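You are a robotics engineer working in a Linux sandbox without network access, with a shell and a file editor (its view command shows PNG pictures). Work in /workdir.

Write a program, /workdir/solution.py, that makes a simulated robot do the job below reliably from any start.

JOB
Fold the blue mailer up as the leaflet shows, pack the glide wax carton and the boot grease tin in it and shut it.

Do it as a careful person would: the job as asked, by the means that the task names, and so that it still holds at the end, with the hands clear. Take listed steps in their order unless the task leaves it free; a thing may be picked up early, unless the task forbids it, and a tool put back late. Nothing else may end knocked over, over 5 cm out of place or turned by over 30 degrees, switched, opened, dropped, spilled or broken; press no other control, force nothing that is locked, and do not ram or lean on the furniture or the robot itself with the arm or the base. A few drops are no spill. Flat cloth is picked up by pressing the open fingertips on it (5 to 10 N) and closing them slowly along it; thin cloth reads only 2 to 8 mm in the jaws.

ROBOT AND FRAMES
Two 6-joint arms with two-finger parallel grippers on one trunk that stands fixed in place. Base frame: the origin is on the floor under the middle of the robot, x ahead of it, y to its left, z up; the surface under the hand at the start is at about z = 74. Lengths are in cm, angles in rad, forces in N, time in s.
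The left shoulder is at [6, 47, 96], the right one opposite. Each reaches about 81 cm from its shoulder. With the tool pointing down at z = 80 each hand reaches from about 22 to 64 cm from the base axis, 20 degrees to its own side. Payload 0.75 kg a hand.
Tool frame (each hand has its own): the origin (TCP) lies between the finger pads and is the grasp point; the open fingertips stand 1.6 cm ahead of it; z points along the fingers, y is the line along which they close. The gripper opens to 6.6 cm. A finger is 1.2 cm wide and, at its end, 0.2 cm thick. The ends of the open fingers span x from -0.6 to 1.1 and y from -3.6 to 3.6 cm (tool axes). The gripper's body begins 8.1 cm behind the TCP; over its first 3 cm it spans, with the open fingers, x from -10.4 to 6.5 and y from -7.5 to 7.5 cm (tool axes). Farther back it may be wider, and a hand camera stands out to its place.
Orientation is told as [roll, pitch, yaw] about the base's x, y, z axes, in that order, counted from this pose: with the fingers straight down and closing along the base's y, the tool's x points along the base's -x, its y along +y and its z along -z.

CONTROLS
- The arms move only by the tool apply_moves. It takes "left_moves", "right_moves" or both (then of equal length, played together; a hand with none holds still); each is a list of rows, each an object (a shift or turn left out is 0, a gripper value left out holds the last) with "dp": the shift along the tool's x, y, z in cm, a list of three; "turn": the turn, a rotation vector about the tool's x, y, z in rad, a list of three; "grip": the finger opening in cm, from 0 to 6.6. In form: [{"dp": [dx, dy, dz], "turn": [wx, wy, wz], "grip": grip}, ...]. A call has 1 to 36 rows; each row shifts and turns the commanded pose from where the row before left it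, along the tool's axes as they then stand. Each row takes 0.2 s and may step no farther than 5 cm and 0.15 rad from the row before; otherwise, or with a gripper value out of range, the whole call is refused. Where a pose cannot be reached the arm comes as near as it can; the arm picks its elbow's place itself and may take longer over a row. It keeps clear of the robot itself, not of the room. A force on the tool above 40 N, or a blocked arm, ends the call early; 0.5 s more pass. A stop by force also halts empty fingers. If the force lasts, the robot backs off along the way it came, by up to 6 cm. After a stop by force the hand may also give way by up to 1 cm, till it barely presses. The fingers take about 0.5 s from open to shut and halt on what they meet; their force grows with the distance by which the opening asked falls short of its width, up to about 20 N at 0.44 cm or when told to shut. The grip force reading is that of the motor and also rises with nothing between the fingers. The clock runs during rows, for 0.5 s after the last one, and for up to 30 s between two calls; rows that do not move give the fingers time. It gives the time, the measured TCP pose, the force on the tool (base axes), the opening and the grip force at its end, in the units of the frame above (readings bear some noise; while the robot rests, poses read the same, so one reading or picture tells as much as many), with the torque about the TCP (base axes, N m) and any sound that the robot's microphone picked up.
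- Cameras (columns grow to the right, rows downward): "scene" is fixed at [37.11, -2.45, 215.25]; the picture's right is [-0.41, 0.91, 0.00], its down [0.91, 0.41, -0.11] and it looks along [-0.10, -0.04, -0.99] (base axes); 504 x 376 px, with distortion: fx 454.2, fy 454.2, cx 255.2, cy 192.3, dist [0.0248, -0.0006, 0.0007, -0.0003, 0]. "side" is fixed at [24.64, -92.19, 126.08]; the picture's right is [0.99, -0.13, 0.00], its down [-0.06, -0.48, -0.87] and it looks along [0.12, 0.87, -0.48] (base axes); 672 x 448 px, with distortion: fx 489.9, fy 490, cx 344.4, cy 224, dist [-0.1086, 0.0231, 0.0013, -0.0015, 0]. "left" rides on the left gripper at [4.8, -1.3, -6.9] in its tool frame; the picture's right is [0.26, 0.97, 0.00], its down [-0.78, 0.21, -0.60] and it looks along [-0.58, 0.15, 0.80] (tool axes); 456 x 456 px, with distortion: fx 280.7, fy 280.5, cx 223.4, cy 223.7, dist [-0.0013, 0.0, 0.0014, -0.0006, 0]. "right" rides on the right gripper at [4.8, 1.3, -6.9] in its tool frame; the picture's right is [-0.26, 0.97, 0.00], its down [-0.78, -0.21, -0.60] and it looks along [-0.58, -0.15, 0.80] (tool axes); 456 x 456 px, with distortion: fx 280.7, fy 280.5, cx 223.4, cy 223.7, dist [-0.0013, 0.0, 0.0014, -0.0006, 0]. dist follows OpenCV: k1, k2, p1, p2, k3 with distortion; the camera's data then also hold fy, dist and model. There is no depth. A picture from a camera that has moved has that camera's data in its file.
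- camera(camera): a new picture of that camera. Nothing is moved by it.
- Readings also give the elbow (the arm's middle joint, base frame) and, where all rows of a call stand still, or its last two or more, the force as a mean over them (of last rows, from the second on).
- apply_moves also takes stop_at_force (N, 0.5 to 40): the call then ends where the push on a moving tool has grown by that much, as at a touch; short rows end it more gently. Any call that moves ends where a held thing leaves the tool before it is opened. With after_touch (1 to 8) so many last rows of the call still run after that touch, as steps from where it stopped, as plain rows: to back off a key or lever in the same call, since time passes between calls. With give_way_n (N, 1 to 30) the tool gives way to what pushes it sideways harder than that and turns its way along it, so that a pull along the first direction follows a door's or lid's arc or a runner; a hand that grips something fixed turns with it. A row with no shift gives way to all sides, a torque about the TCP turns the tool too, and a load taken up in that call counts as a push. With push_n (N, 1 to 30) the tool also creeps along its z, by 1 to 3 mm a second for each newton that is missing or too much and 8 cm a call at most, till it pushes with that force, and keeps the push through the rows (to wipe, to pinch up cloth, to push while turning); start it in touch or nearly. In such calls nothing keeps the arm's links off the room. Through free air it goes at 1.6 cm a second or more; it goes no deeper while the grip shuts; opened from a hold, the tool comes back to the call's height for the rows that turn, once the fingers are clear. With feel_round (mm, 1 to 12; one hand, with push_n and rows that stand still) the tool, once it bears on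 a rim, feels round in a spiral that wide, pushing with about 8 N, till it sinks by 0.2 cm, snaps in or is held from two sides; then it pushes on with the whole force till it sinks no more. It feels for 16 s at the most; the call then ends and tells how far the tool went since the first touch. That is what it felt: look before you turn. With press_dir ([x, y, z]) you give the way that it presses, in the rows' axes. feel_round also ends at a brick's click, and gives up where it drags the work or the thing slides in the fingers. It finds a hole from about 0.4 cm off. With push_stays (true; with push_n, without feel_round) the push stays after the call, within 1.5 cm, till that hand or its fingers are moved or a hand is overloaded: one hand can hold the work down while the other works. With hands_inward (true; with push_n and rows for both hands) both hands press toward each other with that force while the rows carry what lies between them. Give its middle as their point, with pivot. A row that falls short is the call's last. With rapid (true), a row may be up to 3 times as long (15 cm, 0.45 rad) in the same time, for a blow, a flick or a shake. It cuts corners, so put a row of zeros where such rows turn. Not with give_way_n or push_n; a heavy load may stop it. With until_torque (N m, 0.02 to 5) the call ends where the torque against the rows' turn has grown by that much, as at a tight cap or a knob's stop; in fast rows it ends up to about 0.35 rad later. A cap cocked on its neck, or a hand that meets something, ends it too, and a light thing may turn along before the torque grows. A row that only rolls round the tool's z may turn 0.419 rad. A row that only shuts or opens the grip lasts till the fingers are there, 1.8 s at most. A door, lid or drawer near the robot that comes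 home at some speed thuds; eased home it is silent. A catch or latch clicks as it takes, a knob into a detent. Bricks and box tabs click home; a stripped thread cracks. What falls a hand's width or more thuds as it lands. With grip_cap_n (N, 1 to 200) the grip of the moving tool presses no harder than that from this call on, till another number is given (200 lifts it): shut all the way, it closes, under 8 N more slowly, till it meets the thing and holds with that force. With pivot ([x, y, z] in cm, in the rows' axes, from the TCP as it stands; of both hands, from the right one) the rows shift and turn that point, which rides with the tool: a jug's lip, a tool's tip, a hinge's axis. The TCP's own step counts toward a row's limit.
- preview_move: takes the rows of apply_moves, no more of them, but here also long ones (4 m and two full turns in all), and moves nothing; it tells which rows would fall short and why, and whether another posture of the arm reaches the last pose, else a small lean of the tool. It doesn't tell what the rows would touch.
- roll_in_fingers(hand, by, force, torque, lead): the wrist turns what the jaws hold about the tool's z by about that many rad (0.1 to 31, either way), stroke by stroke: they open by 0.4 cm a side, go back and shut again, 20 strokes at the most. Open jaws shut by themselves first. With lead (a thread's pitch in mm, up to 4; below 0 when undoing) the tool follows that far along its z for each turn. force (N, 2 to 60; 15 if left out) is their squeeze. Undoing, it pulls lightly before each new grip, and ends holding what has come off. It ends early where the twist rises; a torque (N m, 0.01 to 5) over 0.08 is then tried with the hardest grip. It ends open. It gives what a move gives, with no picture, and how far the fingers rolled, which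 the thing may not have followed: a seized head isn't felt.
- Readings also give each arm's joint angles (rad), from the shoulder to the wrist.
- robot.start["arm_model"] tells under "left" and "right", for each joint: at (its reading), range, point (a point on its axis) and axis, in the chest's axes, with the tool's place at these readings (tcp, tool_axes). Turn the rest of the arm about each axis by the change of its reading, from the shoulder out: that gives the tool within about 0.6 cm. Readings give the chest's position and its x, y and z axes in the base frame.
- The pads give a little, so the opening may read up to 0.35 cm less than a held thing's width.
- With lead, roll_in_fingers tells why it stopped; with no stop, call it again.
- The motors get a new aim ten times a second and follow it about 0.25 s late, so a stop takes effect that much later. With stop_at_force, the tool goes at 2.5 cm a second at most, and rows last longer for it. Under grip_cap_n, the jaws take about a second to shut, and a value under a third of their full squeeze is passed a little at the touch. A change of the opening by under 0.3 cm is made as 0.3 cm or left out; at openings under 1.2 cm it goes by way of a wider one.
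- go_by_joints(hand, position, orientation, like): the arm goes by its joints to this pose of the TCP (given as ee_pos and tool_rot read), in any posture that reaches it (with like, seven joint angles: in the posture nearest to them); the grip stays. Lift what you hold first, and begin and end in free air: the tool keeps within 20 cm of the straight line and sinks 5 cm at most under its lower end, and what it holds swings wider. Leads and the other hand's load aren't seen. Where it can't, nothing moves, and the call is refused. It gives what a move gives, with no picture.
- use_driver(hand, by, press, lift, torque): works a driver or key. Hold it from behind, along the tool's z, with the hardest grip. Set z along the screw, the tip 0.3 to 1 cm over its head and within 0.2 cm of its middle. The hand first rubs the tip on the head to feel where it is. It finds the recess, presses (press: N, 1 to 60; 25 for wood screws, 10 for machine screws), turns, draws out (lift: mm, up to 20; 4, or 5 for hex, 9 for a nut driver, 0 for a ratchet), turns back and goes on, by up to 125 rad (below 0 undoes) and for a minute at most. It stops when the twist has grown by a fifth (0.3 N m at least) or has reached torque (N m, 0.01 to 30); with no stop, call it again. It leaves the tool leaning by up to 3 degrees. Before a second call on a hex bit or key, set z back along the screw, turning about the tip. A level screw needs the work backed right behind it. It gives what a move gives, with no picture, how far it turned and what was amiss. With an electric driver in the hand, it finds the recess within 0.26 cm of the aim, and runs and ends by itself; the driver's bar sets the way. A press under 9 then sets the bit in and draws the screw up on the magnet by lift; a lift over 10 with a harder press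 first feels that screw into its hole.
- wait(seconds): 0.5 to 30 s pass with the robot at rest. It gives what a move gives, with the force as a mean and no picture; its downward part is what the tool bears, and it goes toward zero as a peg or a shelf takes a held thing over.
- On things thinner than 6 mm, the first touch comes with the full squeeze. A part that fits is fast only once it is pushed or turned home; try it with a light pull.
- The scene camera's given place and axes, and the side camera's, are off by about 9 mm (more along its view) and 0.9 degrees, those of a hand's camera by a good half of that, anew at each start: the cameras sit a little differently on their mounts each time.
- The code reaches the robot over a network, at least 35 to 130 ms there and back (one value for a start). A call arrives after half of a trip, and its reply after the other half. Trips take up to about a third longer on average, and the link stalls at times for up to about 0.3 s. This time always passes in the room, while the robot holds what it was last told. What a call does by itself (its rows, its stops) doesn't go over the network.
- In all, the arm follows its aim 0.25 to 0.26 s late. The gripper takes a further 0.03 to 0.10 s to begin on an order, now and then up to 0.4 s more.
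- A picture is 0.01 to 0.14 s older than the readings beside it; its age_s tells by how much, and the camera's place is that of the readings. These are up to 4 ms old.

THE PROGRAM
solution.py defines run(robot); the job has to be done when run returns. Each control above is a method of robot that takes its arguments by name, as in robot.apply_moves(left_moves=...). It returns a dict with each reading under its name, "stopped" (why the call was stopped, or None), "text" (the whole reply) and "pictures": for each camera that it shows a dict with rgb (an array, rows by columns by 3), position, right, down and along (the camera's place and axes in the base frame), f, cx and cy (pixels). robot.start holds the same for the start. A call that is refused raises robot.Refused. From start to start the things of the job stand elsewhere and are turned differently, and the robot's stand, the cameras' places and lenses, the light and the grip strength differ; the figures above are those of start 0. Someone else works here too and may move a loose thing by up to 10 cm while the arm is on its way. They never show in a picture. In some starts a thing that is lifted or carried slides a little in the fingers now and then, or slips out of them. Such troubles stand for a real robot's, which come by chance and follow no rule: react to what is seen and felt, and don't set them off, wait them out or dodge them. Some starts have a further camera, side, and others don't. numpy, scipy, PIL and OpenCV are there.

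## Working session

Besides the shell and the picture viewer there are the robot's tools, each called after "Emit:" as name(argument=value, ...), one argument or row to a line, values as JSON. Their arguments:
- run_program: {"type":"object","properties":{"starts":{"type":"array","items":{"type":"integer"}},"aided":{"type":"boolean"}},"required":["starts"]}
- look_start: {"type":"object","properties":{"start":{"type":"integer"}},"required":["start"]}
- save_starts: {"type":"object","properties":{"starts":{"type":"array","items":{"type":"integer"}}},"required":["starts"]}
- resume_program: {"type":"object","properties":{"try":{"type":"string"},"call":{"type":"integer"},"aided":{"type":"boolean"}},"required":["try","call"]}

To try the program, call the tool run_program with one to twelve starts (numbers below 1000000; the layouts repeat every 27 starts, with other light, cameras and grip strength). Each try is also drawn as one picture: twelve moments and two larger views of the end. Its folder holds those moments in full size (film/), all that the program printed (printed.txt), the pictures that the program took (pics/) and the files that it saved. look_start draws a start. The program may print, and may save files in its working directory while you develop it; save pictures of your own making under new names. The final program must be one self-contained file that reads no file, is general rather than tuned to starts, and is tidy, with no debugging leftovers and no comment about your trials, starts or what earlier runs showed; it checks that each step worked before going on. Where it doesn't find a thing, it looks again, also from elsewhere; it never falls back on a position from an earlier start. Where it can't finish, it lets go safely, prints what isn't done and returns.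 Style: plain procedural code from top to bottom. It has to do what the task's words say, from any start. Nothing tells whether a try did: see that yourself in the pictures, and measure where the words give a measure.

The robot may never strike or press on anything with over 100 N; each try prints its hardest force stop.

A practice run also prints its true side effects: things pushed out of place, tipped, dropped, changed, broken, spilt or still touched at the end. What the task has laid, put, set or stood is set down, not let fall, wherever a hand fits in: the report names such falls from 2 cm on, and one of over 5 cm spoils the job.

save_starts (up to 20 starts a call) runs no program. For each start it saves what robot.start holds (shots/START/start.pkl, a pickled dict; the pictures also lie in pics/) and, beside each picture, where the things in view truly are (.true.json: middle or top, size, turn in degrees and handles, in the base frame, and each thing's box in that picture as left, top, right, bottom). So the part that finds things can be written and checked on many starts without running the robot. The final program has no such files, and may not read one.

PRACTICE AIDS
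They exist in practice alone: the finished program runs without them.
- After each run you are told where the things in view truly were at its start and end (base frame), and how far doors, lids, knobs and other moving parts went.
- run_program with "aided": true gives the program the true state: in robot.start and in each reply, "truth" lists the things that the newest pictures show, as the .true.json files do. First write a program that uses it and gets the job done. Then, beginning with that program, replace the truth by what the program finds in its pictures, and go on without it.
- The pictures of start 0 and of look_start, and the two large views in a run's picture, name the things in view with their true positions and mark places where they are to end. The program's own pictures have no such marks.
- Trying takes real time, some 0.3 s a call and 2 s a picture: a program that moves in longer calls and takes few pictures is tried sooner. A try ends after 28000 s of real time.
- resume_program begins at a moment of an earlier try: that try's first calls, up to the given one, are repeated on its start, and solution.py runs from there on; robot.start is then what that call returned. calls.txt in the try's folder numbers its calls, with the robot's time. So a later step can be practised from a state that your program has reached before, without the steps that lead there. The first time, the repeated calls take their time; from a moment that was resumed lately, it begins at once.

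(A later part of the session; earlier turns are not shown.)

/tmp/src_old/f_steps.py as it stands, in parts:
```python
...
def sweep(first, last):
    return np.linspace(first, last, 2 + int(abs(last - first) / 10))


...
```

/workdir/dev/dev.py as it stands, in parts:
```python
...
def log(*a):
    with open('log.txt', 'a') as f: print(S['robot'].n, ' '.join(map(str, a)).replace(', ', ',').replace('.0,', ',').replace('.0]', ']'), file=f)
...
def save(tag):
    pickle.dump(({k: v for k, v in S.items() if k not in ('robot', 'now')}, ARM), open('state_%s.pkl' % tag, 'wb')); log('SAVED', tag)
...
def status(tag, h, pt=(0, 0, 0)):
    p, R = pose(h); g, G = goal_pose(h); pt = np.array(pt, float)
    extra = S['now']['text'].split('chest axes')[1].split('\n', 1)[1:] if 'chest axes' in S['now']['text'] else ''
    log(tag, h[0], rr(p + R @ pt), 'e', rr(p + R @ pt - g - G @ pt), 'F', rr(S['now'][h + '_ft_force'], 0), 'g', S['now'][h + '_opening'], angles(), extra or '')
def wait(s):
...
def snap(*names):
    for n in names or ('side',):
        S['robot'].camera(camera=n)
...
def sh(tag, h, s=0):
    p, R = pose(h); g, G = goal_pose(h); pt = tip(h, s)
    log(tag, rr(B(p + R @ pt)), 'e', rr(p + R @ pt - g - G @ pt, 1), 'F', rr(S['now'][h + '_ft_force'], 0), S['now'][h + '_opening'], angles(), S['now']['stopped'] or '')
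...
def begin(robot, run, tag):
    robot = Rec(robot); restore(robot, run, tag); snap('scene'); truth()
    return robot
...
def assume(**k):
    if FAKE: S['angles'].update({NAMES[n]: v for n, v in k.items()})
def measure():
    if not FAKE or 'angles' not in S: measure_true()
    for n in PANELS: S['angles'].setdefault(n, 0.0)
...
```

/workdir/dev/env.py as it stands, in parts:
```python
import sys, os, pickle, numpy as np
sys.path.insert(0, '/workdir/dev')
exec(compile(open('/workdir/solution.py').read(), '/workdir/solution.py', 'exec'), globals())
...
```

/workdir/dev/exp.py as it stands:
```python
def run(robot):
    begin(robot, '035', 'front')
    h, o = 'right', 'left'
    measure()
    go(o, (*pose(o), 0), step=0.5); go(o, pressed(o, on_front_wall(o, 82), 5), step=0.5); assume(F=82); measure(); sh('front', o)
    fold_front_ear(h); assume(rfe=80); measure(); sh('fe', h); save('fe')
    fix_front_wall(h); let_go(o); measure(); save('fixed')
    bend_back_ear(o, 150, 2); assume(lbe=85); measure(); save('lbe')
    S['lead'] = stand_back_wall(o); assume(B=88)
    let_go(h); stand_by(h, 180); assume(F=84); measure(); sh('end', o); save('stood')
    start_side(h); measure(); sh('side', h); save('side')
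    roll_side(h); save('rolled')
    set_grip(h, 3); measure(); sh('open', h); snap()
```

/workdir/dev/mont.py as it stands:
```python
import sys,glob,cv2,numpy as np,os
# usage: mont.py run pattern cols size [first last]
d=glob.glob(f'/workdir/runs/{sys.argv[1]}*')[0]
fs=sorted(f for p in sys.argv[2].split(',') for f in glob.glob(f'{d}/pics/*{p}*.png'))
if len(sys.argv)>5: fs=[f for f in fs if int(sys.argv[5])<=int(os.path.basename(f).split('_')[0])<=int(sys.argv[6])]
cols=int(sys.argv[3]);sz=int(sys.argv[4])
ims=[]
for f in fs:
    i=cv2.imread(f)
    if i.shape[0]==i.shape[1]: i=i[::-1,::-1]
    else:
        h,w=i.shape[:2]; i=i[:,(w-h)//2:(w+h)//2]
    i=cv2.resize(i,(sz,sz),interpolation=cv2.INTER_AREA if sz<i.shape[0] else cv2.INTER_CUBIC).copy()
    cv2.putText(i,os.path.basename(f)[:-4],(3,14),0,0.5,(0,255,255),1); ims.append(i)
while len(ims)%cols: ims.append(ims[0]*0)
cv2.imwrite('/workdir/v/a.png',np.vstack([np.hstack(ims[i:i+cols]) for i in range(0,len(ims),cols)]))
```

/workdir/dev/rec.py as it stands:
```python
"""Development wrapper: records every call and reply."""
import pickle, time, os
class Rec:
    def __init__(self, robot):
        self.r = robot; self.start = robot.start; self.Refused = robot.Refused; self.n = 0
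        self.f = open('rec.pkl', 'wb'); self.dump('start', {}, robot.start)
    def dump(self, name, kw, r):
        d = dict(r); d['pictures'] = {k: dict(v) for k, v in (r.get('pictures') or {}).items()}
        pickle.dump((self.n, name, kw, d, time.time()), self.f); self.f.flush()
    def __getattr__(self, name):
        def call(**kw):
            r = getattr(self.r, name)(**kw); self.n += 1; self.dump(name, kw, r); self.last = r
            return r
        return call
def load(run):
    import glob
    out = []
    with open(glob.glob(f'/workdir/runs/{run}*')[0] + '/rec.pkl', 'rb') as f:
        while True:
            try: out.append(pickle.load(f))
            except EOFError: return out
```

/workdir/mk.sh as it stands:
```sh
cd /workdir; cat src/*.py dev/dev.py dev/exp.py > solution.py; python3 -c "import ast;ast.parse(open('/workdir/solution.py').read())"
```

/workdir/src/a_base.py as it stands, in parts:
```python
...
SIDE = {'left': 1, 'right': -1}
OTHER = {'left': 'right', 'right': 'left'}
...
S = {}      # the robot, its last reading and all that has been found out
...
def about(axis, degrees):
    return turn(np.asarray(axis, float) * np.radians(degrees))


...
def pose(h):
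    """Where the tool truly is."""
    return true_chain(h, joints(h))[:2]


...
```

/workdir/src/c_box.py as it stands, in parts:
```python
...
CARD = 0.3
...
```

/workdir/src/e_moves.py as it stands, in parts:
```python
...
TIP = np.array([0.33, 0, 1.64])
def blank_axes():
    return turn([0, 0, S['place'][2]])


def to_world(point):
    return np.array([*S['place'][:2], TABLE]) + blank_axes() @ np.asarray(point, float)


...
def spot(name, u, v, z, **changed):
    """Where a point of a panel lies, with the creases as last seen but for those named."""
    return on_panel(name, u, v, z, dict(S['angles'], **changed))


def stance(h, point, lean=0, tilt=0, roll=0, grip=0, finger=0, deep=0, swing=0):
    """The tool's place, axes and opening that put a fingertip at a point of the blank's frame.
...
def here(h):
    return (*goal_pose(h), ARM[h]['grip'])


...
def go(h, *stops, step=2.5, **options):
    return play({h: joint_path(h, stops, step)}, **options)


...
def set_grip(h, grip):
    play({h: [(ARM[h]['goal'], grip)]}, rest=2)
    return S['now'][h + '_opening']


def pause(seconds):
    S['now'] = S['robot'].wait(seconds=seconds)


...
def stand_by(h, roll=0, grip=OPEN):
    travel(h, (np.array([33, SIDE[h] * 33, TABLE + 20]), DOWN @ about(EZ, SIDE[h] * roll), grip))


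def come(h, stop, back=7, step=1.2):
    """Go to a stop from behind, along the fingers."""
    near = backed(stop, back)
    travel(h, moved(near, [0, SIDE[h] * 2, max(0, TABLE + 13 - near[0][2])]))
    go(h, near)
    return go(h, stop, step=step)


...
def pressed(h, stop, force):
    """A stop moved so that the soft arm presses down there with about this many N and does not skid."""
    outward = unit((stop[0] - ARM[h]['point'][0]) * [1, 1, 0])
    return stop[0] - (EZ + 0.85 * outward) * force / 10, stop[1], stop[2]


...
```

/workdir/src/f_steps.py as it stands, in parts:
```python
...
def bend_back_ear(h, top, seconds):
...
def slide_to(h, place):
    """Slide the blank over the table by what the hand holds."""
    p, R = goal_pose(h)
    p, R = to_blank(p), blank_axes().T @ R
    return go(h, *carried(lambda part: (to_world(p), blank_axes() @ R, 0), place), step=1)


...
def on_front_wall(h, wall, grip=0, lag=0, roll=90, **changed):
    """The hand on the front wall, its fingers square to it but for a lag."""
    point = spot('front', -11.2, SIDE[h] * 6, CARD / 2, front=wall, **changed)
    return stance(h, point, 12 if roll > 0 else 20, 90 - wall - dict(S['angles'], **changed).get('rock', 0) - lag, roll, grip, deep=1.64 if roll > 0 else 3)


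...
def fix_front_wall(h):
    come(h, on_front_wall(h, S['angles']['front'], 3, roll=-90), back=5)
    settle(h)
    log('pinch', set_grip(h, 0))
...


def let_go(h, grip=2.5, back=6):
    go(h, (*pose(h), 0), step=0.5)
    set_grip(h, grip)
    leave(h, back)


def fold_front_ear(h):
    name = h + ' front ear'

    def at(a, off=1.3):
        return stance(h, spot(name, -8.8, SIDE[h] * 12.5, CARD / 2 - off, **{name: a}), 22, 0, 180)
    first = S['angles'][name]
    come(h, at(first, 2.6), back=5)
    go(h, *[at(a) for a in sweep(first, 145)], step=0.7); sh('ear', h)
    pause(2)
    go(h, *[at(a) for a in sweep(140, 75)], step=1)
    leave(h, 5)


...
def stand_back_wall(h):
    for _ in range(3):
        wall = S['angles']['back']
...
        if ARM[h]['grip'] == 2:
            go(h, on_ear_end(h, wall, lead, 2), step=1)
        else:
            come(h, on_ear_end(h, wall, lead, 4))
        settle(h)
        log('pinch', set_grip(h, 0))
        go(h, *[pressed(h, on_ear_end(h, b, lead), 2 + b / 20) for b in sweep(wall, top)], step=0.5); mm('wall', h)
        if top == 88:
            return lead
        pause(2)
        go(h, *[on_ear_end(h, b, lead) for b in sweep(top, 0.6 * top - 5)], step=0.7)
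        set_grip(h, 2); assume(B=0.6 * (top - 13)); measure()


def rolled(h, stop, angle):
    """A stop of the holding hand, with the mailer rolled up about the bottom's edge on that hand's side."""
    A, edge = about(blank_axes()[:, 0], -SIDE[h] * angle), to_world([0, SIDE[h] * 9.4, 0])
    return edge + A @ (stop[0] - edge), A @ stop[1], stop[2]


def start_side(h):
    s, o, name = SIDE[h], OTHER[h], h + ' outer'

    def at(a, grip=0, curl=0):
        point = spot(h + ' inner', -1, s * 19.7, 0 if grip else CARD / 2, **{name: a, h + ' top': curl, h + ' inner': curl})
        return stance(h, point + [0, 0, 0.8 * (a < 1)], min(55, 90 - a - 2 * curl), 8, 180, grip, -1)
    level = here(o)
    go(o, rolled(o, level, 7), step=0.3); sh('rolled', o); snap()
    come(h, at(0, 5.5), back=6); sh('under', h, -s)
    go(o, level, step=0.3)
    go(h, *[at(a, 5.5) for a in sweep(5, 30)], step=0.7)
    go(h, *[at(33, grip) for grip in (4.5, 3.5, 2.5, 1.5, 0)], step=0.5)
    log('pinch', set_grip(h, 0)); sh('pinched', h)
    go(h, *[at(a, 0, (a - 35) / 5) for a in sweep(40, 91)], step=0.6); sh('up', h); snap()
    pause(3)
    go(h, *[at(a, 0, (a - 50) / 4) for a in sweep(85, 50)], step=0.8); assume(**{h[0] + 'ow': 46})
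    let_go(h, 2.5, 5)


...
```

```bash
cd /workdir && python3 - <<'E'
s=open('src/f_steps.py').read()
i=s.index("def start_side")
s=s[:i]+'''def start_side(h, u, tilt):
    s, o, name = SIDE[h], OTHER[h], h + ' outer'

    def at(a, grip=0):
        point = spot(h + ' inner', u, s * 19.9, 0 if grip else CARD / 2, **{name: a})
        R = about(blank_axes()[:, 0], -s * min(55, 90 - a)) @ stance(h, point, 0, tilt)[1]
        return to_world(point + [0, 0, 0.8 * (a < 1)]) - R @ (TIP + [0, s * grip / 2, 0]), R, grip
    firm = here(o)
    level = (*pose(o), 0)
    go(o, level, rolled(o, level, 7), step=0.3); sh('rolled', o); snap()
    come(h, at(0, 5.5), back=6); sh('under', h, s)
    go(o, level, firm, step=0.3)
    go(h, *[at(a, 5.5) for a in sweep(5, 30)], step=0.7)
    go(h, *[at(33, grip) for grip in (4.5, 3.5, 2.5, 1.5, 0)], step=0.5)
    log('pinch', set_grip(h, 0)); sh('pinched', h)
    go(h, *[at(a) for a in sweep(40, 88)], step=0.6); sh('up', h); snap()
    pause(3)
    go(h, *[at(a) for a in sweep(85, 48)], step=0.8); assume(**{h[0] + 'ow': 46})
    let_go(h, 2.5, 5)


def roll_side(h):
    s, name = SIDE[h], h + ' outer'

    def at(a, lean=55, grip=0, w=4.5):
        return stance(h, spot(name, -1.7, s * (9.33 + w), -0.1, **{name: a}), lean, np.interp(lean, [22, 44], [18, 3]), 0, grip, 1)
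    first = S['angles'][name] - 8
    come(h, at(first), back=8)
    go(h, *[at(a) for a in sweep(first, 90)], step=0.5); sh('upright', h, s); assume(**{h[0] + 'ow': 90})
    go(h, *[at(90, 55, grip) for grip in np.arange(1.2, 6.3, 0.5)], step=0.5); sh('opened', h, s); snap(); assume(**{h[0] + 'wt': 45, h[0] + 'iw': 45})
    for leans in ((50, 35), (30, 20), (15, 0)):
        go(h, *[at(90, lean, np.interp(lean, [0, 20, 55], [4.6, 5.1, 6.2])) for lean in sweep(*leans, 5)], step=0.5); sh('lean', h, s)
    snap()
    go(h, *[at(90, 0, grip, w) for grip, w in ((4.2, 4), (3.8, 3.4), (3.3, 2.8), (2.8, 2.4))], step=0.3); sh('in', h, s)
    go(h, *[at(90, 0, grip, w) for grip, w in ((2.3, 2), (1.8, 1.6), (1.4, 1.3), (1, 1.2))], step=0.3); sh('in', h, s)
    set_grip(h, 0); sh('squeezed', h, s); log(S['now']['text'].split('chest axes')[1][60:]); snap()
'''
open('src/f_steps.py','w').write(s)
open('dev/exp.py','w').write('''def run(robot):
    begin(robot, '035', 'front')
    h, o = 'right', 'left'
    measure()
    go(o, (*pose(o), 0), step=0.5); go(o, pressed(o, on_front_wall(o, 82), 5), step=0.5); assume(F=82); measure(); sh('front', o)
    fold_front_ear(h); assume(rfe=80); measure(); sh('fe', h); save('fe')
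    start_side(h, 1.5, 0); measure(); sh('side', h); save('side')
    fix_front_wall(h); let_go(o); measure(); save('fixed')
    bend_back_ear(o, 150, 2); assume(lbe=85); measure(); save('lbe')
    S['lead'] = stand_back_wall(o); assume(B=88)
    let_go(h); stand_by(h); assume(F=84); measure(); sh('end', o); save('stood')
    roll_side(h); save('rolled')
    set_grip(h, 3); measure(); sh('open', h); snap()
''')
E
./mk.sh && python3 dev/fake.py 035 38
```

```text
11 SAVED fe
28 SAVED side
30   near rd405/right inner=-0.3 h:d405/cam=0.2
31   near rd405/right inner=-0.3 h:d405/cam=0.6
32   near rd405/right inner=-1.9
37 SAVED fixed
46 SAVED lbe
56   near ld405/plate=0.6
57   near rd405/right inner=-1.9
58   near rd405/right inner=-1.9
59   near rd405/right inner=-1.9
62 SAVED stood
64   near rcam/right inner=0.1 rrail/right inner=0.5
65   near rrail/right inner=-2.4 rcam/right inner=-0.3 rd405/right inner=0.4
68   near rd405/right wing=0.6
69   wrist 0.16
70   near rd405/flap=0.5
72   near rd405/lid=0.4 rd405/right wing=0.4 rd405/flap=0.5
73   near rd405/lid=0.4 rd405/right wing=0.4
74   near rd405/lid=0.4 rd405/right wing=0.4
76 SAVED rolled
76   near rd405/lid=0.4 rd405/right wing=0.4

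dry run ok
```

```bash
cd /workdir && python3 - <<'E'
s=open('src/f_steps.py').read()
s=s.replace("go(h, pressed(h, on_front_wall(h, 92, roll=-90), 7), step=0.5)","go(h, pressed(h, on_front_wall(h, 83, roll=-90), 7), step=0.5)")
s=s.replace("""    come(h, at(first), back=8)
    go(h, *[at(a) for a in sweep(first, 90)], step=0.5)""","""    come(h, at(first, w=5.5), back=8)
    go(h, *[at(a, w=np.interp(a, [50, 80], [5.5, 4.5])) for a in sweep(first, 90)], step=0.5)""")
s=s.replace("**{name: a}), 22, 0, 180)","**{name: a}), 22, 0, roll)").replace("def fold_front_ear(h):","def fold_front_ear(h, roll):")
open('src/f_steps.py','w').write(s)
open('dev/exp.py','w').write('''def run(robot):
    begin(robot, '035', 'front')
    h, o = 'left', 'right'
    measure()
    go(h, (*pose(h), 0), step=0.5); go(h, on_front_wall(h, 83), step=0.5); assume(F=83); measure()
    fix_front_wall(o); let_go(h); measure(); sh('fixed', o); save('fixed')
    bend_back_ear(h, 150, 2); assume(lbe=85); measure(); save('lbe')
    fold_front_ear(h, 0); assume(lfe=80); measure(); sh('fe', h); save('fe')
    start_side(h, 1.5, 0); measure(); sh('side', h); save('side')
    let_go(o); stand_by(h); measure()
    S['lead'] = stand_back_wall(o); assume(B=88)
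    measure(); sh('end', o); save('stood')
    roll_side(h); save('rolled')
    set_grip(h, 3); measure(); sh('open', h); snap()
''')
E
./mk.sh && python3 dev/fake.py 035 38
```

```text
4   near h:d405/cam=0.7
5   near h:d405/cam=0.2
7   near rrail/plate=0.7
12 SAVED fixed
21 SAVED lbe
29 SAVED fe
29   near rrail/plate=0.6
29   wrist 0.17
34   near rrail/plate=0.6
34   wrist 0.2
46 SAVED side
46   near rrail/plate=0.7
47   near rrail/plate=0.7
48   near rrail/plate=0.7
56   near rd405/plate=0.5
58   near rd405/plate=0.6
62   near rd405/plate=0.3
63 SAVED stood
66   near lrail/left inner=-2.6 lcam/left inner=0.1 ld405/left inner=0.4
69   near ld405/left wing=0.6
70   wrist 0.2
71   near ld405/flap=0.5
73   near ld405/left wing=0.4 ld405/lid=0.4 ld405/flap=0.5
74   near ld405/left wing=0.3 ld405/lid=0.4
75   near ld405/left wing=0.3 ld405/lid=0.4
77 SAVED rolled
77   near ld405/left wing=0.3 ld405/lid=0.4

dry run ok
```

```bash
cd /workdir && sed -i 's/assume(F=83); measure()$/assume(F=83); measure(); slide_to(h, [36, 0, 0]); measure()/' dev/exp.py && ./mk.sh && python3 dev/fake.py 035 38 | grep -v SAVED | head -8
```

```text
6   near h:d405/cam=0.2
30   wrist 0.23
67   near lrail/left inner=-2.6 lcam/left inner=0.1 ld405/left inner=0.4
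70   near ld405/left wing=0.6
71   wrist 0.24
72   near ld405/flap=0.5
74   near ld405/left wing=0.4 ld405/lid=0.4 ld405/flap=0.5
75   near ld405/left wing=0.3 ld405/lid=0.4
```

Emit:
resume_program(
  try="035_start13",
  call=120,
  aided=true,
)

```text
start 13: the program crashed; ended at 347 s after 75 calls; force stops 0; side effects: coach mailer right front ear is still touched; coach mailer front is still touched; picture: runs/036_start13/film.png
truly, at the start (base frame, cm): blue mailer middle [36.8, 0.3, 74.1], turned -91.0 degrees; glide wax carton middle [48.6, 25.7, 74.9], turned -35.0 degrees; blue mailer inside top [37.2, 0.2, 74.3], turned -91.0 degrees; boot grease tin middle [44.0, -35.3, 74.9], turned -97.0 degrees; blue mailer right wall top middle [36.5, -15.7, 74.1], turned to 0.0 degrees (shut 90.0, open 0.0); blue mailer right outer wall middle [36.6, -12.2, 74.1], turned to -0.0 degrees (shut 90.0, open 0.0); blue mailer right inner wall middle [36.5, -19.2, 74.1], turned to 0.0 degrees (shut 90.0, open 0.0); blue mailer right back ear middle [45.3, -11.4, 74.1], turned to 0.0 degrees (shut 90.0, open 0.0); blue mailer right front ear middle [27.9, -11.1, 74.1], turned to -0.0 degrees (shut 90.0, open 0.0); blue mailer left outer wall middle [37.0, 12.7, 74.1], turned to -0.0 degrees (shut 90.0, open 0.0); blue mailer left front ear middle [28.3, 11.9, 74.1], turned to -0.0 degrees (shut 90.0, open 0.0); blue mailer right lid wing middle [54.1, -10.6, 74.1], turned to 0.0 degrees (shut 90.0, open 0.0); blue mailer left wall top middle [37.1, 16.2, 74.1], turned to 0.0 degrees (shut 90.0, open 0.0); blue mailer back wall middle [45.6, 0.1, 74.1], turned to -0.0 degrees (shut 90.0, open 0.0); blue mailer left inner wall middle [37.2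, 19.7, 74.1], turned to 0.0 degrees (shut 90.0, open 0.0); blue mailer front wall middle [28.0, 0.4, 74.1], turned to 0.0 degrees (shut 90.0, open 0.0)
truly, at the end (base frame, cm): blue mailer middle [34.8, 1.2, 74.1], turned -66.0 degrees; glide wax carton middle [48.3, 26.0, 74.9], turned -37.0 degrees; blue mailer inside top [35.2, 1.4, 74.3], turned -66.0 degrees; boot grease tin middle [44.0, -35.3, 74.9], turned -97.0 degrees; blue mailer right front ear middle [34.3, -10.9, 77.6], turned to 41.9 degrees (shut 90.0, open 0.0); blue mailer right outer wall middle [39.9, -10.2, 74.2], turned to 0.0 degrees (shut 90.0, open 0.0); blue mailer right wall top middle [41.3, -13.4, 74.2], turned to 1.0 degrees (shut 90.0, open 0.0); blue mailer front wall middle [28.5, -1.6, 77.0], turned to 65.9 degrees (shut 90.0, open 0.0); blue mailer right inner wall middle [42.6, -16.6, 74.2], turned to 0.2 degrees (shut 90.0, open 0.0); blue mailer right back ear middle [45.8, -4.0, 77.3], turned to 84.1 degrees (shut 90.0, open 0.0); blue mailer back wall middle [42.8, 4.7, 74.9], turned to 13.9 degrees (shut 90.0, open 0.0); blue mailer left front ear middle [26.7, 8.2, 77.9], turned to 74.8 degrees (shut 90.0, open 0.0); blue mailer left inner wall middle [28.0, 16.7, 80.7], turned to 0.6 degrees (shut 90.0, open 0.0); blue mailer left outer wall middle [30.1, 12.0, 76.2], turned to 40.5 degrees (shut 90.0, open 0.0); blue mailer right lid wing middle [54.8, -1.5, 76.8], turned to 0.0 degrees (shut 90.0, open 0.0); blue mailer left back ear middle [38.4, 12.8, 77.3], turned to 85.3 degrees (shut 90.0, open 0.0)
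truly, parts that move: blue mailer right wall top turns from 90 (shut) to 0 (open) degrees: 0 at the start, 0 to 2.7 on the way, 1 at the end; blue mailer right outer wall turns from 90 (shut) to 0 (open) degrees: -0 at the start, -0 to 2.4 on the way, 0 at the end; blue mailer right inner wall turns from 90 (shut) to 0 (open) degrees: 0 at the start, 0 to 0.2 on the way, 0.2 at the end; blue mailer right back ear turns from 90 (shut) to 0 (open) degrees: 0 at the start, 0 to 90.4 on the way, 84.1 at the end; blue mailer right front ear turns from 90 (shut) to 0 (open) degrees: -0 at the start, -14.6 to 58 on the way, 41.9 at the end; blue mailer left outer wall turns from 90 (shut) to 0 (open) degrees: -0 at the start, -0 to 88.1 on the way, 40.5 at the end; blue mailer left front ear turns from 90 (shut) to 0 (open) degrees: -0 at the start, -14.6 to 134.1 on the way, 74.8 at the end; blue mailer right lid wing turns from 90 (shut) to 0 (open) degrees: 0 at the start, 0 to 0 on the way, 0 at the end
Traceback (most recent call last):
  File "solution.py", line 937, in run
    S['lead'] = stand_back_wall(o); assume(B=88)
                ~~~~~~~~~~~~~~~^^^
  File "solution.py", line 748, in stand_back_wall
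    go(h, on_ear_end(h, wall, lead, 2), step=1)
    ~~^^^^^^^^^^^^^^^^^^^^^^^^^^^^^^^^^^^^^^^^^
  File "solution.py", line 491, in go
    return play({h: joint_path(h, stops, step)}, **options)
                    ~~~~~~~~~~^^^^^^^^^^^^^^^^
  File "solution.py", line 148, in joint_path
    raise Trouble('the %s hand cannot reach %s' % (h, np.round(p1, 1)) + str(np.round(q, 2)))
<run_path>.Trouble: the right hand cannot reach [43.8 -5.  79.8][ 0.79  1.16  0.44  0.18  1.73 -2.64]
```

```bash
cd /workdir && grep -v near runs/036*/log.txt; python3 dev/mont.py 036 side 4 320
```

```text
12 pinch 0.17
18 fixed [-6.01,-4.86,2.76] e [0.3,0.6,0.6] F [4,4,5] 0.17 M[34.9,-0.4],-2 B=25 F=82 lbe=1 lfe=-1 rbe=84 rfe=-1 
18 SAVED fixed
22 under [8.91,12.82,0.45] e [0.2,0.1,0] F [-6,5,5] 3.05 M[34.8,-0.4],-2 B=25 F=82 lbe=3 lfe=-1 llw=1 rbe=84 rfe=-1 
23 top [7.81,6.1,3.05] e [0.4,0.3,-0.1] F [-8,9,3] 3.05 M[34.9,-0.6],-3 B=26 F=82 lbe=152 lfe=-1 llw=1 rbe=84 rfe=-1 
28 SAVED lbe
32 ear [-2.74,7.14,3.76] e [0.3,0.2,0.1] F [-4,8,3] 0.0 M[35.1,-0.8],-4 B=25 F=82 lbe=81 lfe=134 llw=1? rbe=84 rfe=-1 
37 fe [-3.49,15.12,11.8] e [-0,-0,0.3] F [6,-7,-5] 0.0 M[35,-0.7],-4 B=25 F=82 lbe=81 lfe=75 llw=1? rbe=84 rfe=-1 
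37 SAVED fe
37   wrist 0.17
38 rolled [-6.02,-5.22,3.47] e [0,0.1,0.2] F [4,7,-6] 0.17 M[34.9,-0.6],-2,t5 B=26 F=82 lbe=81 lfe=75 llw=1? rbe=84 rfe=-1 row=2 rwt=3 
42 under [1.91,19.94,0.76] e [0.4,0,-0.1] F [-6,4,5] 5.5 M[34.9,-0.8],-3,t5 B=26 F=82 lbe=81 lfe=75 llw=1? rbe=84 rfe=-1 row=2 rwt=2 
42   wrist 0.21
46 pinch 0.17
46 pinched [1.67,18.41,5.84] e [0.2,0.2,-0.1] F [1,0,3] 0.17 M[35.1,-0.6],-4 B=26 F=82 lbe=81 lfe=75 liw=2 llw=1? low=30 lwt=3 rbe=84 rfe=-1 rwt=1 
47 up [1.89,9.79,10.8] e [0.4,0.1,0.1] F [-7,11,2] 0.17 M[35.2,-0.7],-4 B=26 F=82 lbe=88 lfe=89 llw=1? low=88 rbe=84 rfe=-1 rwt=1 
55 side [1.99,21.85,12.15] e [0.2,0,0.3] F [7,-4,-4] 2.48 M[35.2,-0.7],-4 B=26 F=82 lbe=86 lfe=78 llw=1? low=46 rbe=84 rfe=-1 rwt=1 
55 SAVED side
70 pinch 0.2
71   STOP None ["m can: row 19 (row 19: the arm would meet the robot's body; short by 0.3 cm and 0.035 rad)"]
71 wall t30 [3.62,-8.81,3.88] e [-0,-0,0] F [4,-1,24] 0.2 M[35,1],24 B=14 F=81 lbe=85 lfe=76 llw=1? low=40 rbe=84 rfe=58 rwt=1 
73   STOP None ["arm can: row 1 (row 1: the arm would meet the robot's body; short by 0.6 cm and 0.017 rad)"]
```

View /workdir/v/a.png

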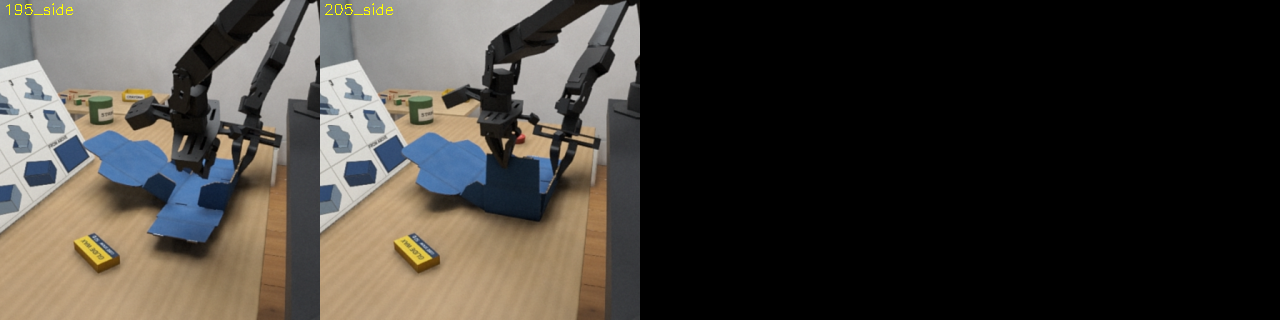

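```bash
cd /workdir && cat > dev/hist.py <<'E'
"""hist.py RUN first last hand keys..."""
import sys; sys.path.insert(0,'/workdir/dev')
from rec import load
h=sys.argv[4]
for n,name,kw,r,t in load(sys.argv[1]):
    if not int(sys.argv[2])<=n<=int(sys.argv[3]) or 't' not in r: continue
    T={''.join(w[0] for w in x['name'].replace('blue mailer ','').split()):x for x in r.get('truth') or []}
    m=T.get('bm',{})
    print(n,name[:5],len(kw.get(h+'_moves',[])),r[h+'_ee_pos'],r[h+'_opening'],[round(x) for x in r[h+'_ft_force']],m.get('centre'),m.get('yaw'),m.get('tilt'),*['%s=%s'%(k,T[k].get('now')) for k in sys.argv[5:] if k in T])
E
python3 dev/hist.py 036 56 74 right bw rbe fw rfe
```

```text
56 apply 2 [29.37, -5.97, 78.53] 0.17 [0, 0, -5] [35.2, -0.2, 74.3] -93.0 1 bw=25.8 rbe=84.4 fw=81.2 rfe=-1.2
57 apply 3 [29.35, -5.89, 78.59] 2.48 [1, 2, -5] [35.4, -0.2, 75.3] -93.0 12 bw=25.5 rbe=84.4 fw=80.7 rfe=-1.2
58 apply 1 [29.53, -5.67, 78.8] 2.48 [2, 3, -5] [35.4, -0.2, 75.4] -93.0 13 bw=25.5 rbe=84.4 fw=80.7 rfe=-1.2
59 apply 5 [28.21, -9.71, 87.27] 2.48 [4, 8, -6] [33.4, -1.1, 76.6] -96.0 25 bw=25.6 rbe=84.4 fw=77.7 rfe=-1.2
60 apply 0 [28.16, -9.76, 87.26] 2.48 [4, 7, -4] [33.4, -1.1, 76.6] -96.0 25 bw=25.6 rbe=84.4 fw=77.7 rfe=-1.2
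61 wait 0 [28.15, -9.78, 87.26] 2.48 [4, 7, -4] [33.4, -1.1, 76.6] -96.0 25 bw=25.6 rbe=84.4 fw=77.7 rfe=-1.2
62 apply 36 [37.91, -10.83, 87.04] 3.98 [-10, -8, 1] [40.0, 0.2, 76.6] -70.0 26 bw=26.6 rbe=84.4 fw=80.0 rfe=1.4
63 apply 9 [40.05, -12.52, 87.49] 3.98 [-10, -6, 1] [40.2, 0.3, 76.7] -69.0 26 bw=26.7 rbe=84.4 fw=80.1 rfe=1.4
64 apply 1 [40.16, -10.48, 86.7] 3.98 [-11, -9, 0] [40.1, 1.2, 76.5] -71.0 24 bw=24.7 rbe=84.4 fw=82.2 rfe=1.5
65 apply 6 [37.67, -10.45, 80.19] 4.0 [0, 0, 5] [39.5, 1.5, 74.4] -72.0 3 bw=5.8 rbe=84.4 fw=81.2 rfe=9.7
66 apply 1 [37.59, -10.33, 80.01] 4.0 [-1, -3, 4] [39.6, 1.6, 74.3] -72.0 1 bw=4.7 rbe=84.4 fw=81.4 rfe=9.9
67 apply 1 [37.56, -10.28, 80.01] 4.0 [8, 6, -3] [39.5, 1.7, 74.3] -72.0 1 bw=4.6 rbe=84.4 fw=81.5 rfe=10.0
68 apply 1 [37.6, -10.18, 80.03] 4.0 [10, 8, -4] [39.5, 1.8, 74.3] -72.0 1 bw=4.6 rbe=84.4 fw=81.7 rfe=10.5
69 apply 1 [37.57, -10.15, 80.1] 4.0 [10, 10, -5] [39.5, 1.8, 74.3] -72.0 2 bw=5.0 rbe=84.4 fw=81.7 rfe=9.6
70 apply 3 [37.73, -10.27, 80.3] 0.2 [9, 7, 0] [35.7, 0.6, 74.2] -61.0 0 bw=13.2 rbe=84.1 fw=83.4 rfe=54.6
71 apply 19 [34.82, -10.96, 78.67] 0.2 [4, -1, 24] [35.0, 1.0, 74.2] -66.0 0 bw=13.6 rbe=84.1 fw=81.4 rfe=58.0
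72 wait 0 [34.81, -10.96, 78.67] 0.2 [4, 0, 24] [35.0, 1.0, 74.2] -66.0 0 bw=13.6 rbe=84.1 fw=81.3 rfe=58.0
73 apply 16 [34.81, -10.96, 78.67] 0.2 [4, -1, 24] [35.0, 1.0, 74.2] -66.0 0 bw=13.6 rbe=84.1 fw=81.3 rfe=58.0
74 apply 3 [33.48, -11.13, 77.23] 2.0 [0, 0, 2] [34.8, 1.2, 74.1] -66.0 0 bw=13.9 rbe=84.1 fw=65.9 rfe=41.9
```

```bash
cd /workdir && ls runs/036*/film && python3 - <<'E'
import cv2,glob,numpy as np
fs=sorted(glob.glob('runs/036*/film/*'))[-2:]
cv2.imwrite('v/a.png',np.hstack([cv2.imread(f) for f in fs]))
E
```

```text
00_129s.png
01_147s.png
02_154s.png
03_172s.png
04_186s.png
05_208s.png
06_221s.png
07_249s.png
08_263s.png
09_297s.png
10_313s.png
11_347s.png
```

View /workdir/v/a.png

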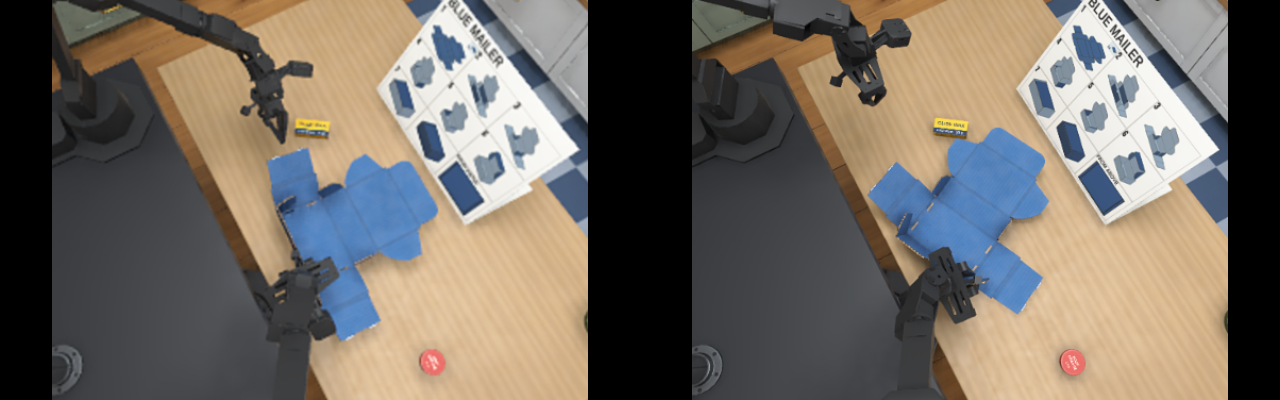

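```bash
cd /workdir && cat > dev/exp.py <<'E'
def run(robot):
    begin(robot, '035', 'front')
    h, o = 'right', 'left'
    measure()
    go(o, (*pose(o), 0), step=0.5); go(o, on_front_wall(o, 83), step=0.5); assume(F=83); measure(); slide_to(o, [37, 0, 0]); measure()
    go(o, pressed(o, here(o), 4), step=0.5); measure()
    fold_front_ear(h, 0); assume(rfe=78); measure(); sh('fe', h); save('fe')
    fix_front_wall(h); let_go(o); measure(); save('fixed')
    bend_back_ear(o, 150, 2); assume(lbe=85); measure(); save('lbe')
    S['lead'] = stand_back_wall(o); assume(B=88)
    let_go(h); stand_by(h); assume(F=84); measure(); sh('end', o); save('stood')
    start_side(h, -3.5, 11); measure(); sh('side', h); save('side')
    roll_side(h); save('rolled')
    set_grip(h, 3); measure(); sh('open', h); snap()
E
./mk.sh && python3 dev/fake.py 035 38 | grep -v SAVED
```

```text
15   near h:d405/cam=0.1
Traceback (most recent call last):
  File "/workdir/dev/fake.py", line 35, in <module>
    try: G['run'](Fake(r))
         ~~~~~~~~^^^^^^^^^
  File "/workdir/solution.py", line 936, in run
    S['lead'] = stand_back_wall(o); assume(B=88)
                ~~~~~~~~~~~~~~~^^^
  File "/workdir/solution.py", line 750, in stand_back_wall
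    come(h, on_ear_end(h, wall, lead, 4))
    ~~~~^^^^^^^^^^^^^^^^^^^^^^^^^^^^^^^^^
  File "/workdir/solution.py", line 542, in come
    go(h, near)
    ~~^^^^^^^^^
  File "/workdir/solution.py", line 491, in go
    return play({h: joint_path(h, stops, step)}, **options)
                    ~~~~~~~~~~^^^^^^^^^^^^^^^^
  File "/workdir/solution.py", line 148, in joint_path
    raise Trouble('the %s hand cannot reach %s' % (h, np.round(p1, 1)) + str(np.round(q, 2)))
Trouble: the left hand cannot reach [45.   9.  86.3][ 0.7   1.16  0.27  0.2   1.97 -2.39]
```

```bash
cd /workdir && sed -i 's/slide_to(o, \[37, 0, 0\])/slide_to(o, [36, 1, 0])/' dev/exp.py && sed -i 's/lead, top = -22 - wall, min(88, wall + 52)/lead, top = -18 - wall, min(88, wall + 49)/; s/come(h, on_ear_end(h, wall, lead, 4))/come(h, on_ear_end(h, wall, lead, 4), back=5)/; s/    for _ in range(3):\n        wall/XX/' src/f_steps.py && ./mk.sh && python3 dev/fake.py 035 38 | grep -v SAVED
```

```text
15   near h:d405/cam=0.1
73   near rrail/right inner=-2.4 rcam/right inner=0.1 rd405/right inner=0.4
76   near rd405/right wing=0.6
77   wrist 0.23
78   near rd405/flap=0.5
80   near rd405/lid=0.4 rd405/right wing=0.4 rd405/flap=0.5
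81   near rd405/lid=0.4 rd405/right wing=0.4
82   near rd405/lid=0.4 rd405/right wing=0.4
84   near rd405/lid=0.4 rd405/right wing=0.4

dry run ok
```

Emit:
resume_program(
  try="035_start13",
  call=120,
  aided=true,
)

```text
start 13: the program ran to its end; ended at 404 s after 109 calls; force stops 0; side effects: coach mailer left back ear is still touched; coach mailer lid is still touched; coach mailer flap is still touched; picture: runs/037_start13/film.png
truly, at the start (base frame, cm): blue mailer middle [36.8, 0.3, 74.1], turned -91.0 degrees; glide wax carton middle [48.6, 25.7, 74.9], turned -35.0 degrees; blue mailer inside top [37.2, 0.2, 74.3], turned -91.0 degrees; boot grease tin middle [44.0, -35.3, 74.9], turned -97.0 degrees; blue mailer right wall top middle [36.5, -15.7, 74.1], turned to 0.0 degrees (shut 90.0, open 0.0); blue mailer right outer wall middle [36.6, -12.2, 74.1], turned to -0.0 degrees (shut 90.0, open 0.0); blue mailer right inner wall middle [36.5, -19.2, 74.1], turned to 0.0 degrees (shut 90.0, open 0.0); blue mailer right back ear middle [45.3, -11.4, 74.1], turned to 0.0 degrees (shut 90.0, open 0.0); blue mailer right front ear middle [27.9, -11.1, 74.1], turned to -0.0 degrees (shut 90.0, open 0.0); blue mailer left outer wall middle [37.0, 12.7, 74.1], turned to -0.0 degrees (shut 90.0, open 0.0); blue mailer left front ear middle [28.3, 11.9, 74.1], turned to -0.0 degrees (shut 90.0, open 0.0); blue mailer right lid wing middle [54.1, -10.6, 74.1], turned to 0.0 degrees (shut 90.0, open 0.0); blue mailer left wall top middle [37.1, 16.2, 74.1], turned to 0.0 degrees (shut 90.0, open 0.0); blue mailer back wall middle [45.6, 0.1, 74.1], turned to -0.0 degrees (shut 90.0, open 0.0); blue mailer left inner wall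 middle [37.2, 19.7, 74.1], turned to 0.0 degrees (shut 90.0, open 0.0); blue mailer front wall middle [28.0, 0.4, 74.1], turned to 0.0 degrees (shut 90.0, open 0.0)
truly, at the end (base frame, cm): blue mailer middle [36.6, 2.4, 74.1], turned -91.0 degrees; glide wax carton middle [48.6, 25.7, 74.9], turned -35.0 degrees; blue mailer inside top [37.0, 2.4, 74.3], turned -91.0 degrees; boot grease tin middle [44.0, -35.3, 74.9], turned -97.0 degrees; blue mailer left back ear middle [39.8, 11.2, 77.1], turned to 94.0 degrees (shut 90.0, open 0.0); blue mailer right back ear middle [39.6, -6.8, 77.1], turned to 85.4 degrees (shut 90.0, open 0.0); blue mailer right outer wall middle [36.4, -9.6, 75.9], turned to 33.5 degrees (shut 90.0, open 0.0); blue mailer left outer wall middle [36.7, 14.9, 74.2], turned to 0.7 degrees (shut 90.0, open 0.0); blue mailer right front ear middle [32.5, -7.2, 77.6], turned to 75.1 degrees (shut 90.0, open 0.0); blue mailer right wall top middle [36.4, -12.5, 77.8], turned to 0.7 degrees (shut 90.0, open 0.0); blue mailer left front ear middle [30.4, 14.0, 77.1], turned to -1.2 degrees (shut 90.0, open 0.0); blue mailer left wall top middle [36.8, 18.4, 74.2], turned to 1.1 degrees (shut 90.0, open 0.0); blue mailer right inner wall middle [36.4, -15.3, 79.8], turned to 0.8 degrees (shut 90.0, open 0.0); blue mailer right lid wing middle [42.0, -8.2, 86.0], turned to 0.0 degrees (shut 90.0, open 0.0); blue mailer back wall middle [42.2, 2.4, 77.3], turned to 90.5 degrees (shut 90.0, open 0.0); blue mailer left inner wall middle [36.8, 21.8, 74.4], turned to 0.4 degrees (shut 90.0, open 0.0)
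truly, parts that move: blue mailer right wall top turns from 90 (shut) to 0 (open) degrees: 0 at the start, -0.8 to 6.9 on the way, 0.7 at the end; blue mailer right outer wall turns from 90 (shut) to 0 (open) degrees: -0 at the start, -0 to 86 on the way, 33.5 at the end; blue mailer right inner wall turns from 90 (shut) to 0 (open) degrees: 0 at the start, -0.3 to 5.8 on the way, 0.8 at the end; blue mailer right back ear turns from 90 (shut) to 0 (open) degrees: 0 at the start, 0 to 86.4 on the way, 85.4 at the end; blue mailer right front ear turns from 90 (shut) to 0 (open) degrees: -0 at the start, -1.3 to 135.1 on the way, 75.1 at the end; blue mailer left outer wall turns from 90 (shut) to 0 (open) degrees: -0 at the start, -0 to 2.5 on the way, 0.7 at the end; blue mailer left front ear turns from 90 (shut) to 0 (open) degrees: -0 at the start, -1.3 to -0 on the way, -1.2 at the end; blue mailer right lid wing turns from 90 (shut) to 0 (open) degrees: 0 at the start, 0 to 0 on the way, 0 at the end
```

```bash
cd /workdir && grep -v near runs/037*/log.txt; python3 dev/mont.py 037 side 3 400
```

```text
13 ear [-2.42,-7.26,3.59] e [0.5,-0.4,-0.1] F [-5,-8,4] 0.0 M[36.1,1.8],2 B=25 F=83 lbe=1 lfe=-1 rbe=84 rfe=135 
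18 fe [-4.42,-15.28,11.55] e [-0,0,0.1] F [6,7,-5] 0.0 M[36.1,1.8],2 B=25 F=83 lbe=1 lfe=-1 rbe=84 rfe=75 
18 SAVED fe
26 pinch 0.17
32 SAVED fixed
36 under [8.97,12.77,0.47] e [0.3,0.1,0] F [-6,6,5] 3.05 M[36,1.8],2 B=25 F=82 lbe=3 lfe=-1 llw=1 rbe=84 rfe=75 
37 top [7.66,6.04,3.18] e [0.2,0.2,-0] F [-8,9,3] 3.05 M[36.2,1.6],1 B=26 F=82 lbe=150 lfe=-1 llw=1 rbe=84 rfe=75 
42 SAVED lbe
50 pinch 0.17
51 wall t32 [1.99,9.24,2.07] e [0.2,-0.1,0.5] F [-1,-2,8] 0.17 M[36.1,1.7],1 B=76 F=82 lbe=90 lfe=-1 llw=1 rbe=84 rfe=75 
59 pinch 0.17
60 wall t31 [1.67,9.22,1.29] e [0.2,-0.2,0.4] F [2,-2,8] 0.17 M[36.2,1.7],1 B=86 F=82 lbe=90 lfe=-1 llw=1 rbe=84 rfe=75 
67 pinch 0.17
68 wall t28 [1.47,9.32,1.05] e [0.1,-0.1,0.4] F [-2,-2,10] 0.17 M[36.1,1.7],2 B=89 F=82 lbe=90 lfe=-1 llw=1 rbe=84 rfe=75 
74 end [1.6,9.14,1.04] e [0,-0.2,0.4] F [-1,-0,10] 0.17 M[36.2,1.7],2 B=89 F=82 lbe=89 lfe=-1 llw=1 rbe=84 rfe=75 
74 SAVED stood
75 rolled [1.8,9.51,1.27] e [0.2,0.2,0.2] F [4,-8,-1] 0.2 M[36.8,1.7],4,t5 B=90 F=82 lbe=87 lfe=-1 llw=1 low=2 lwt=2 rbe=84 rfe=75 
79 under [-3.04,-19.85,1.08] e [0.4,0.1,0.3] F [-3,-2,5] 5.47 M[36.8,1.7],5,t5 B=90 F=82 lbe=86 lfe=-1 llw=1 low=2 lwt=2 rbe=84? rfe=75 
83 pinch 0.17
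83 pinched [-3.4,-18.22,5.96] e [0.1,-0,0.1] F [-1,2,4] 0.17 M[36.8,1.6],3,t2 B=89 F=82 lbe=89 lfe=-1 llw=1 low=2 lwt=1 rbe=84? rfe=75 riw=4 row=26 rwt=4 
84 up [-3.48,-9.83,10.74] e [-0,-0.1,0] F [-6,-10,0] 0.17 M[36.8,1.8],3,t1 B=90 F=82? lbe=90 lfe=-1 llw=1 lwt=1 rbe=84? rfe=88 row=86 rwt=2 
92 side [-5.47,-21.6,11.99] e [-0,0,0.2] F [6,4,-6] 2.48 M[36.9,1.5],3 B=89 F=78 lbe=89 lfe=-1 llw=1 lwt=1 rbe=84? rfe=75 riw=1 row=86? rwt=1 
92 SAVED side
96 upright [-0.51,-10.45,4.89] e [1.2,-0.8,0.2] F [-7,-12,9] 0.0 M[37.5,2.6],3 B=90 F=78? lbe=92 lfe=-1 llw=1? lwt=1 rbe=85 rfe=75 row=34 
97 opened [-0.7,-10.29,4.88] e [1,-0.7,0.2] F [-0,-6,-4] 6.15 M[37.3,2.7],2 B=90 F=78? lbe=93 lfe=-1 llw=1? lwt=1 rbe=85 rfe=75 riw=4 row=30 rwt=3 
99 lean [-1.56,-9.43,4.55] e [0.1,0.2,-0.1] F [1,0,-7] 5.55 M[36.4,2.5],-2 B=90 F=78 lbe=95 lfe=-1 llw=1? lwt=1 rbe=86 rfe=75 riw=1 row=39 rwt=1 
100 lean [-1.54,-9.55,4.56] e [0.1,0.1,-0.1] F [-3,-8,2] 5.25 M[36.4,2.5],-2 B=90 F=78 lbe=95 lfe=-1 llw=1? lwt=1 rbe=86 rfe=75 riw=1 row=39 rwt=1 
101 lean [-0.6,-10.43,4.75] e [1.1,-0.8,0.1] F [-5,-15,5] 4.65 M[36.5,2.5],-1,t2 B=91 F=78 lbe=95 lfe=-1 llw=1? low=2 lwt=1 rbe=86 rfe=75 riw=1 row=40 rwt=1 
103 in [-0.33,-10.03,3.32] e [1.4,-0.4,0.8] F [2,0,14] 2.75 M[36.6,2.5],-1 B=90 F=78? lbe=95 lfe=-1 llw=1? lwt=1 rbe=86 rfe=75 riw=1 row=40 rwt=1 
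104 in [-0.17,-9.08,3.21] e [1.5,0.5,1.8] F [4,4,15] 0.93 M[36.6,2.5],-1 B=90 F=78? lbe=94 lfe=-1 llw=1? lwt=1 rbe=86 rfe=75 riw=1 row=40 rwt=1 
105 squeezed [-0.23,-8.64,3.19] e [1.4,0.6,1.8] F [3,2,15] 0.25 M[36.6,2.4],-1 B=90 F=78? lbe=94 lfe=-1 llw=1? lwt=1 rbe=85 rfe=75 row=32 
105 
106 SAVED rolled
108 open [0.63,-9.45,3.17] e [1.4,0.6,1.8] F [2,0,15] 3.05 M[36.6,2.4],-1 B=90 F=78? lbe=94 lfe=-1 llw=1? lwt=1 rbe=85 rfe=75 row=33 
```

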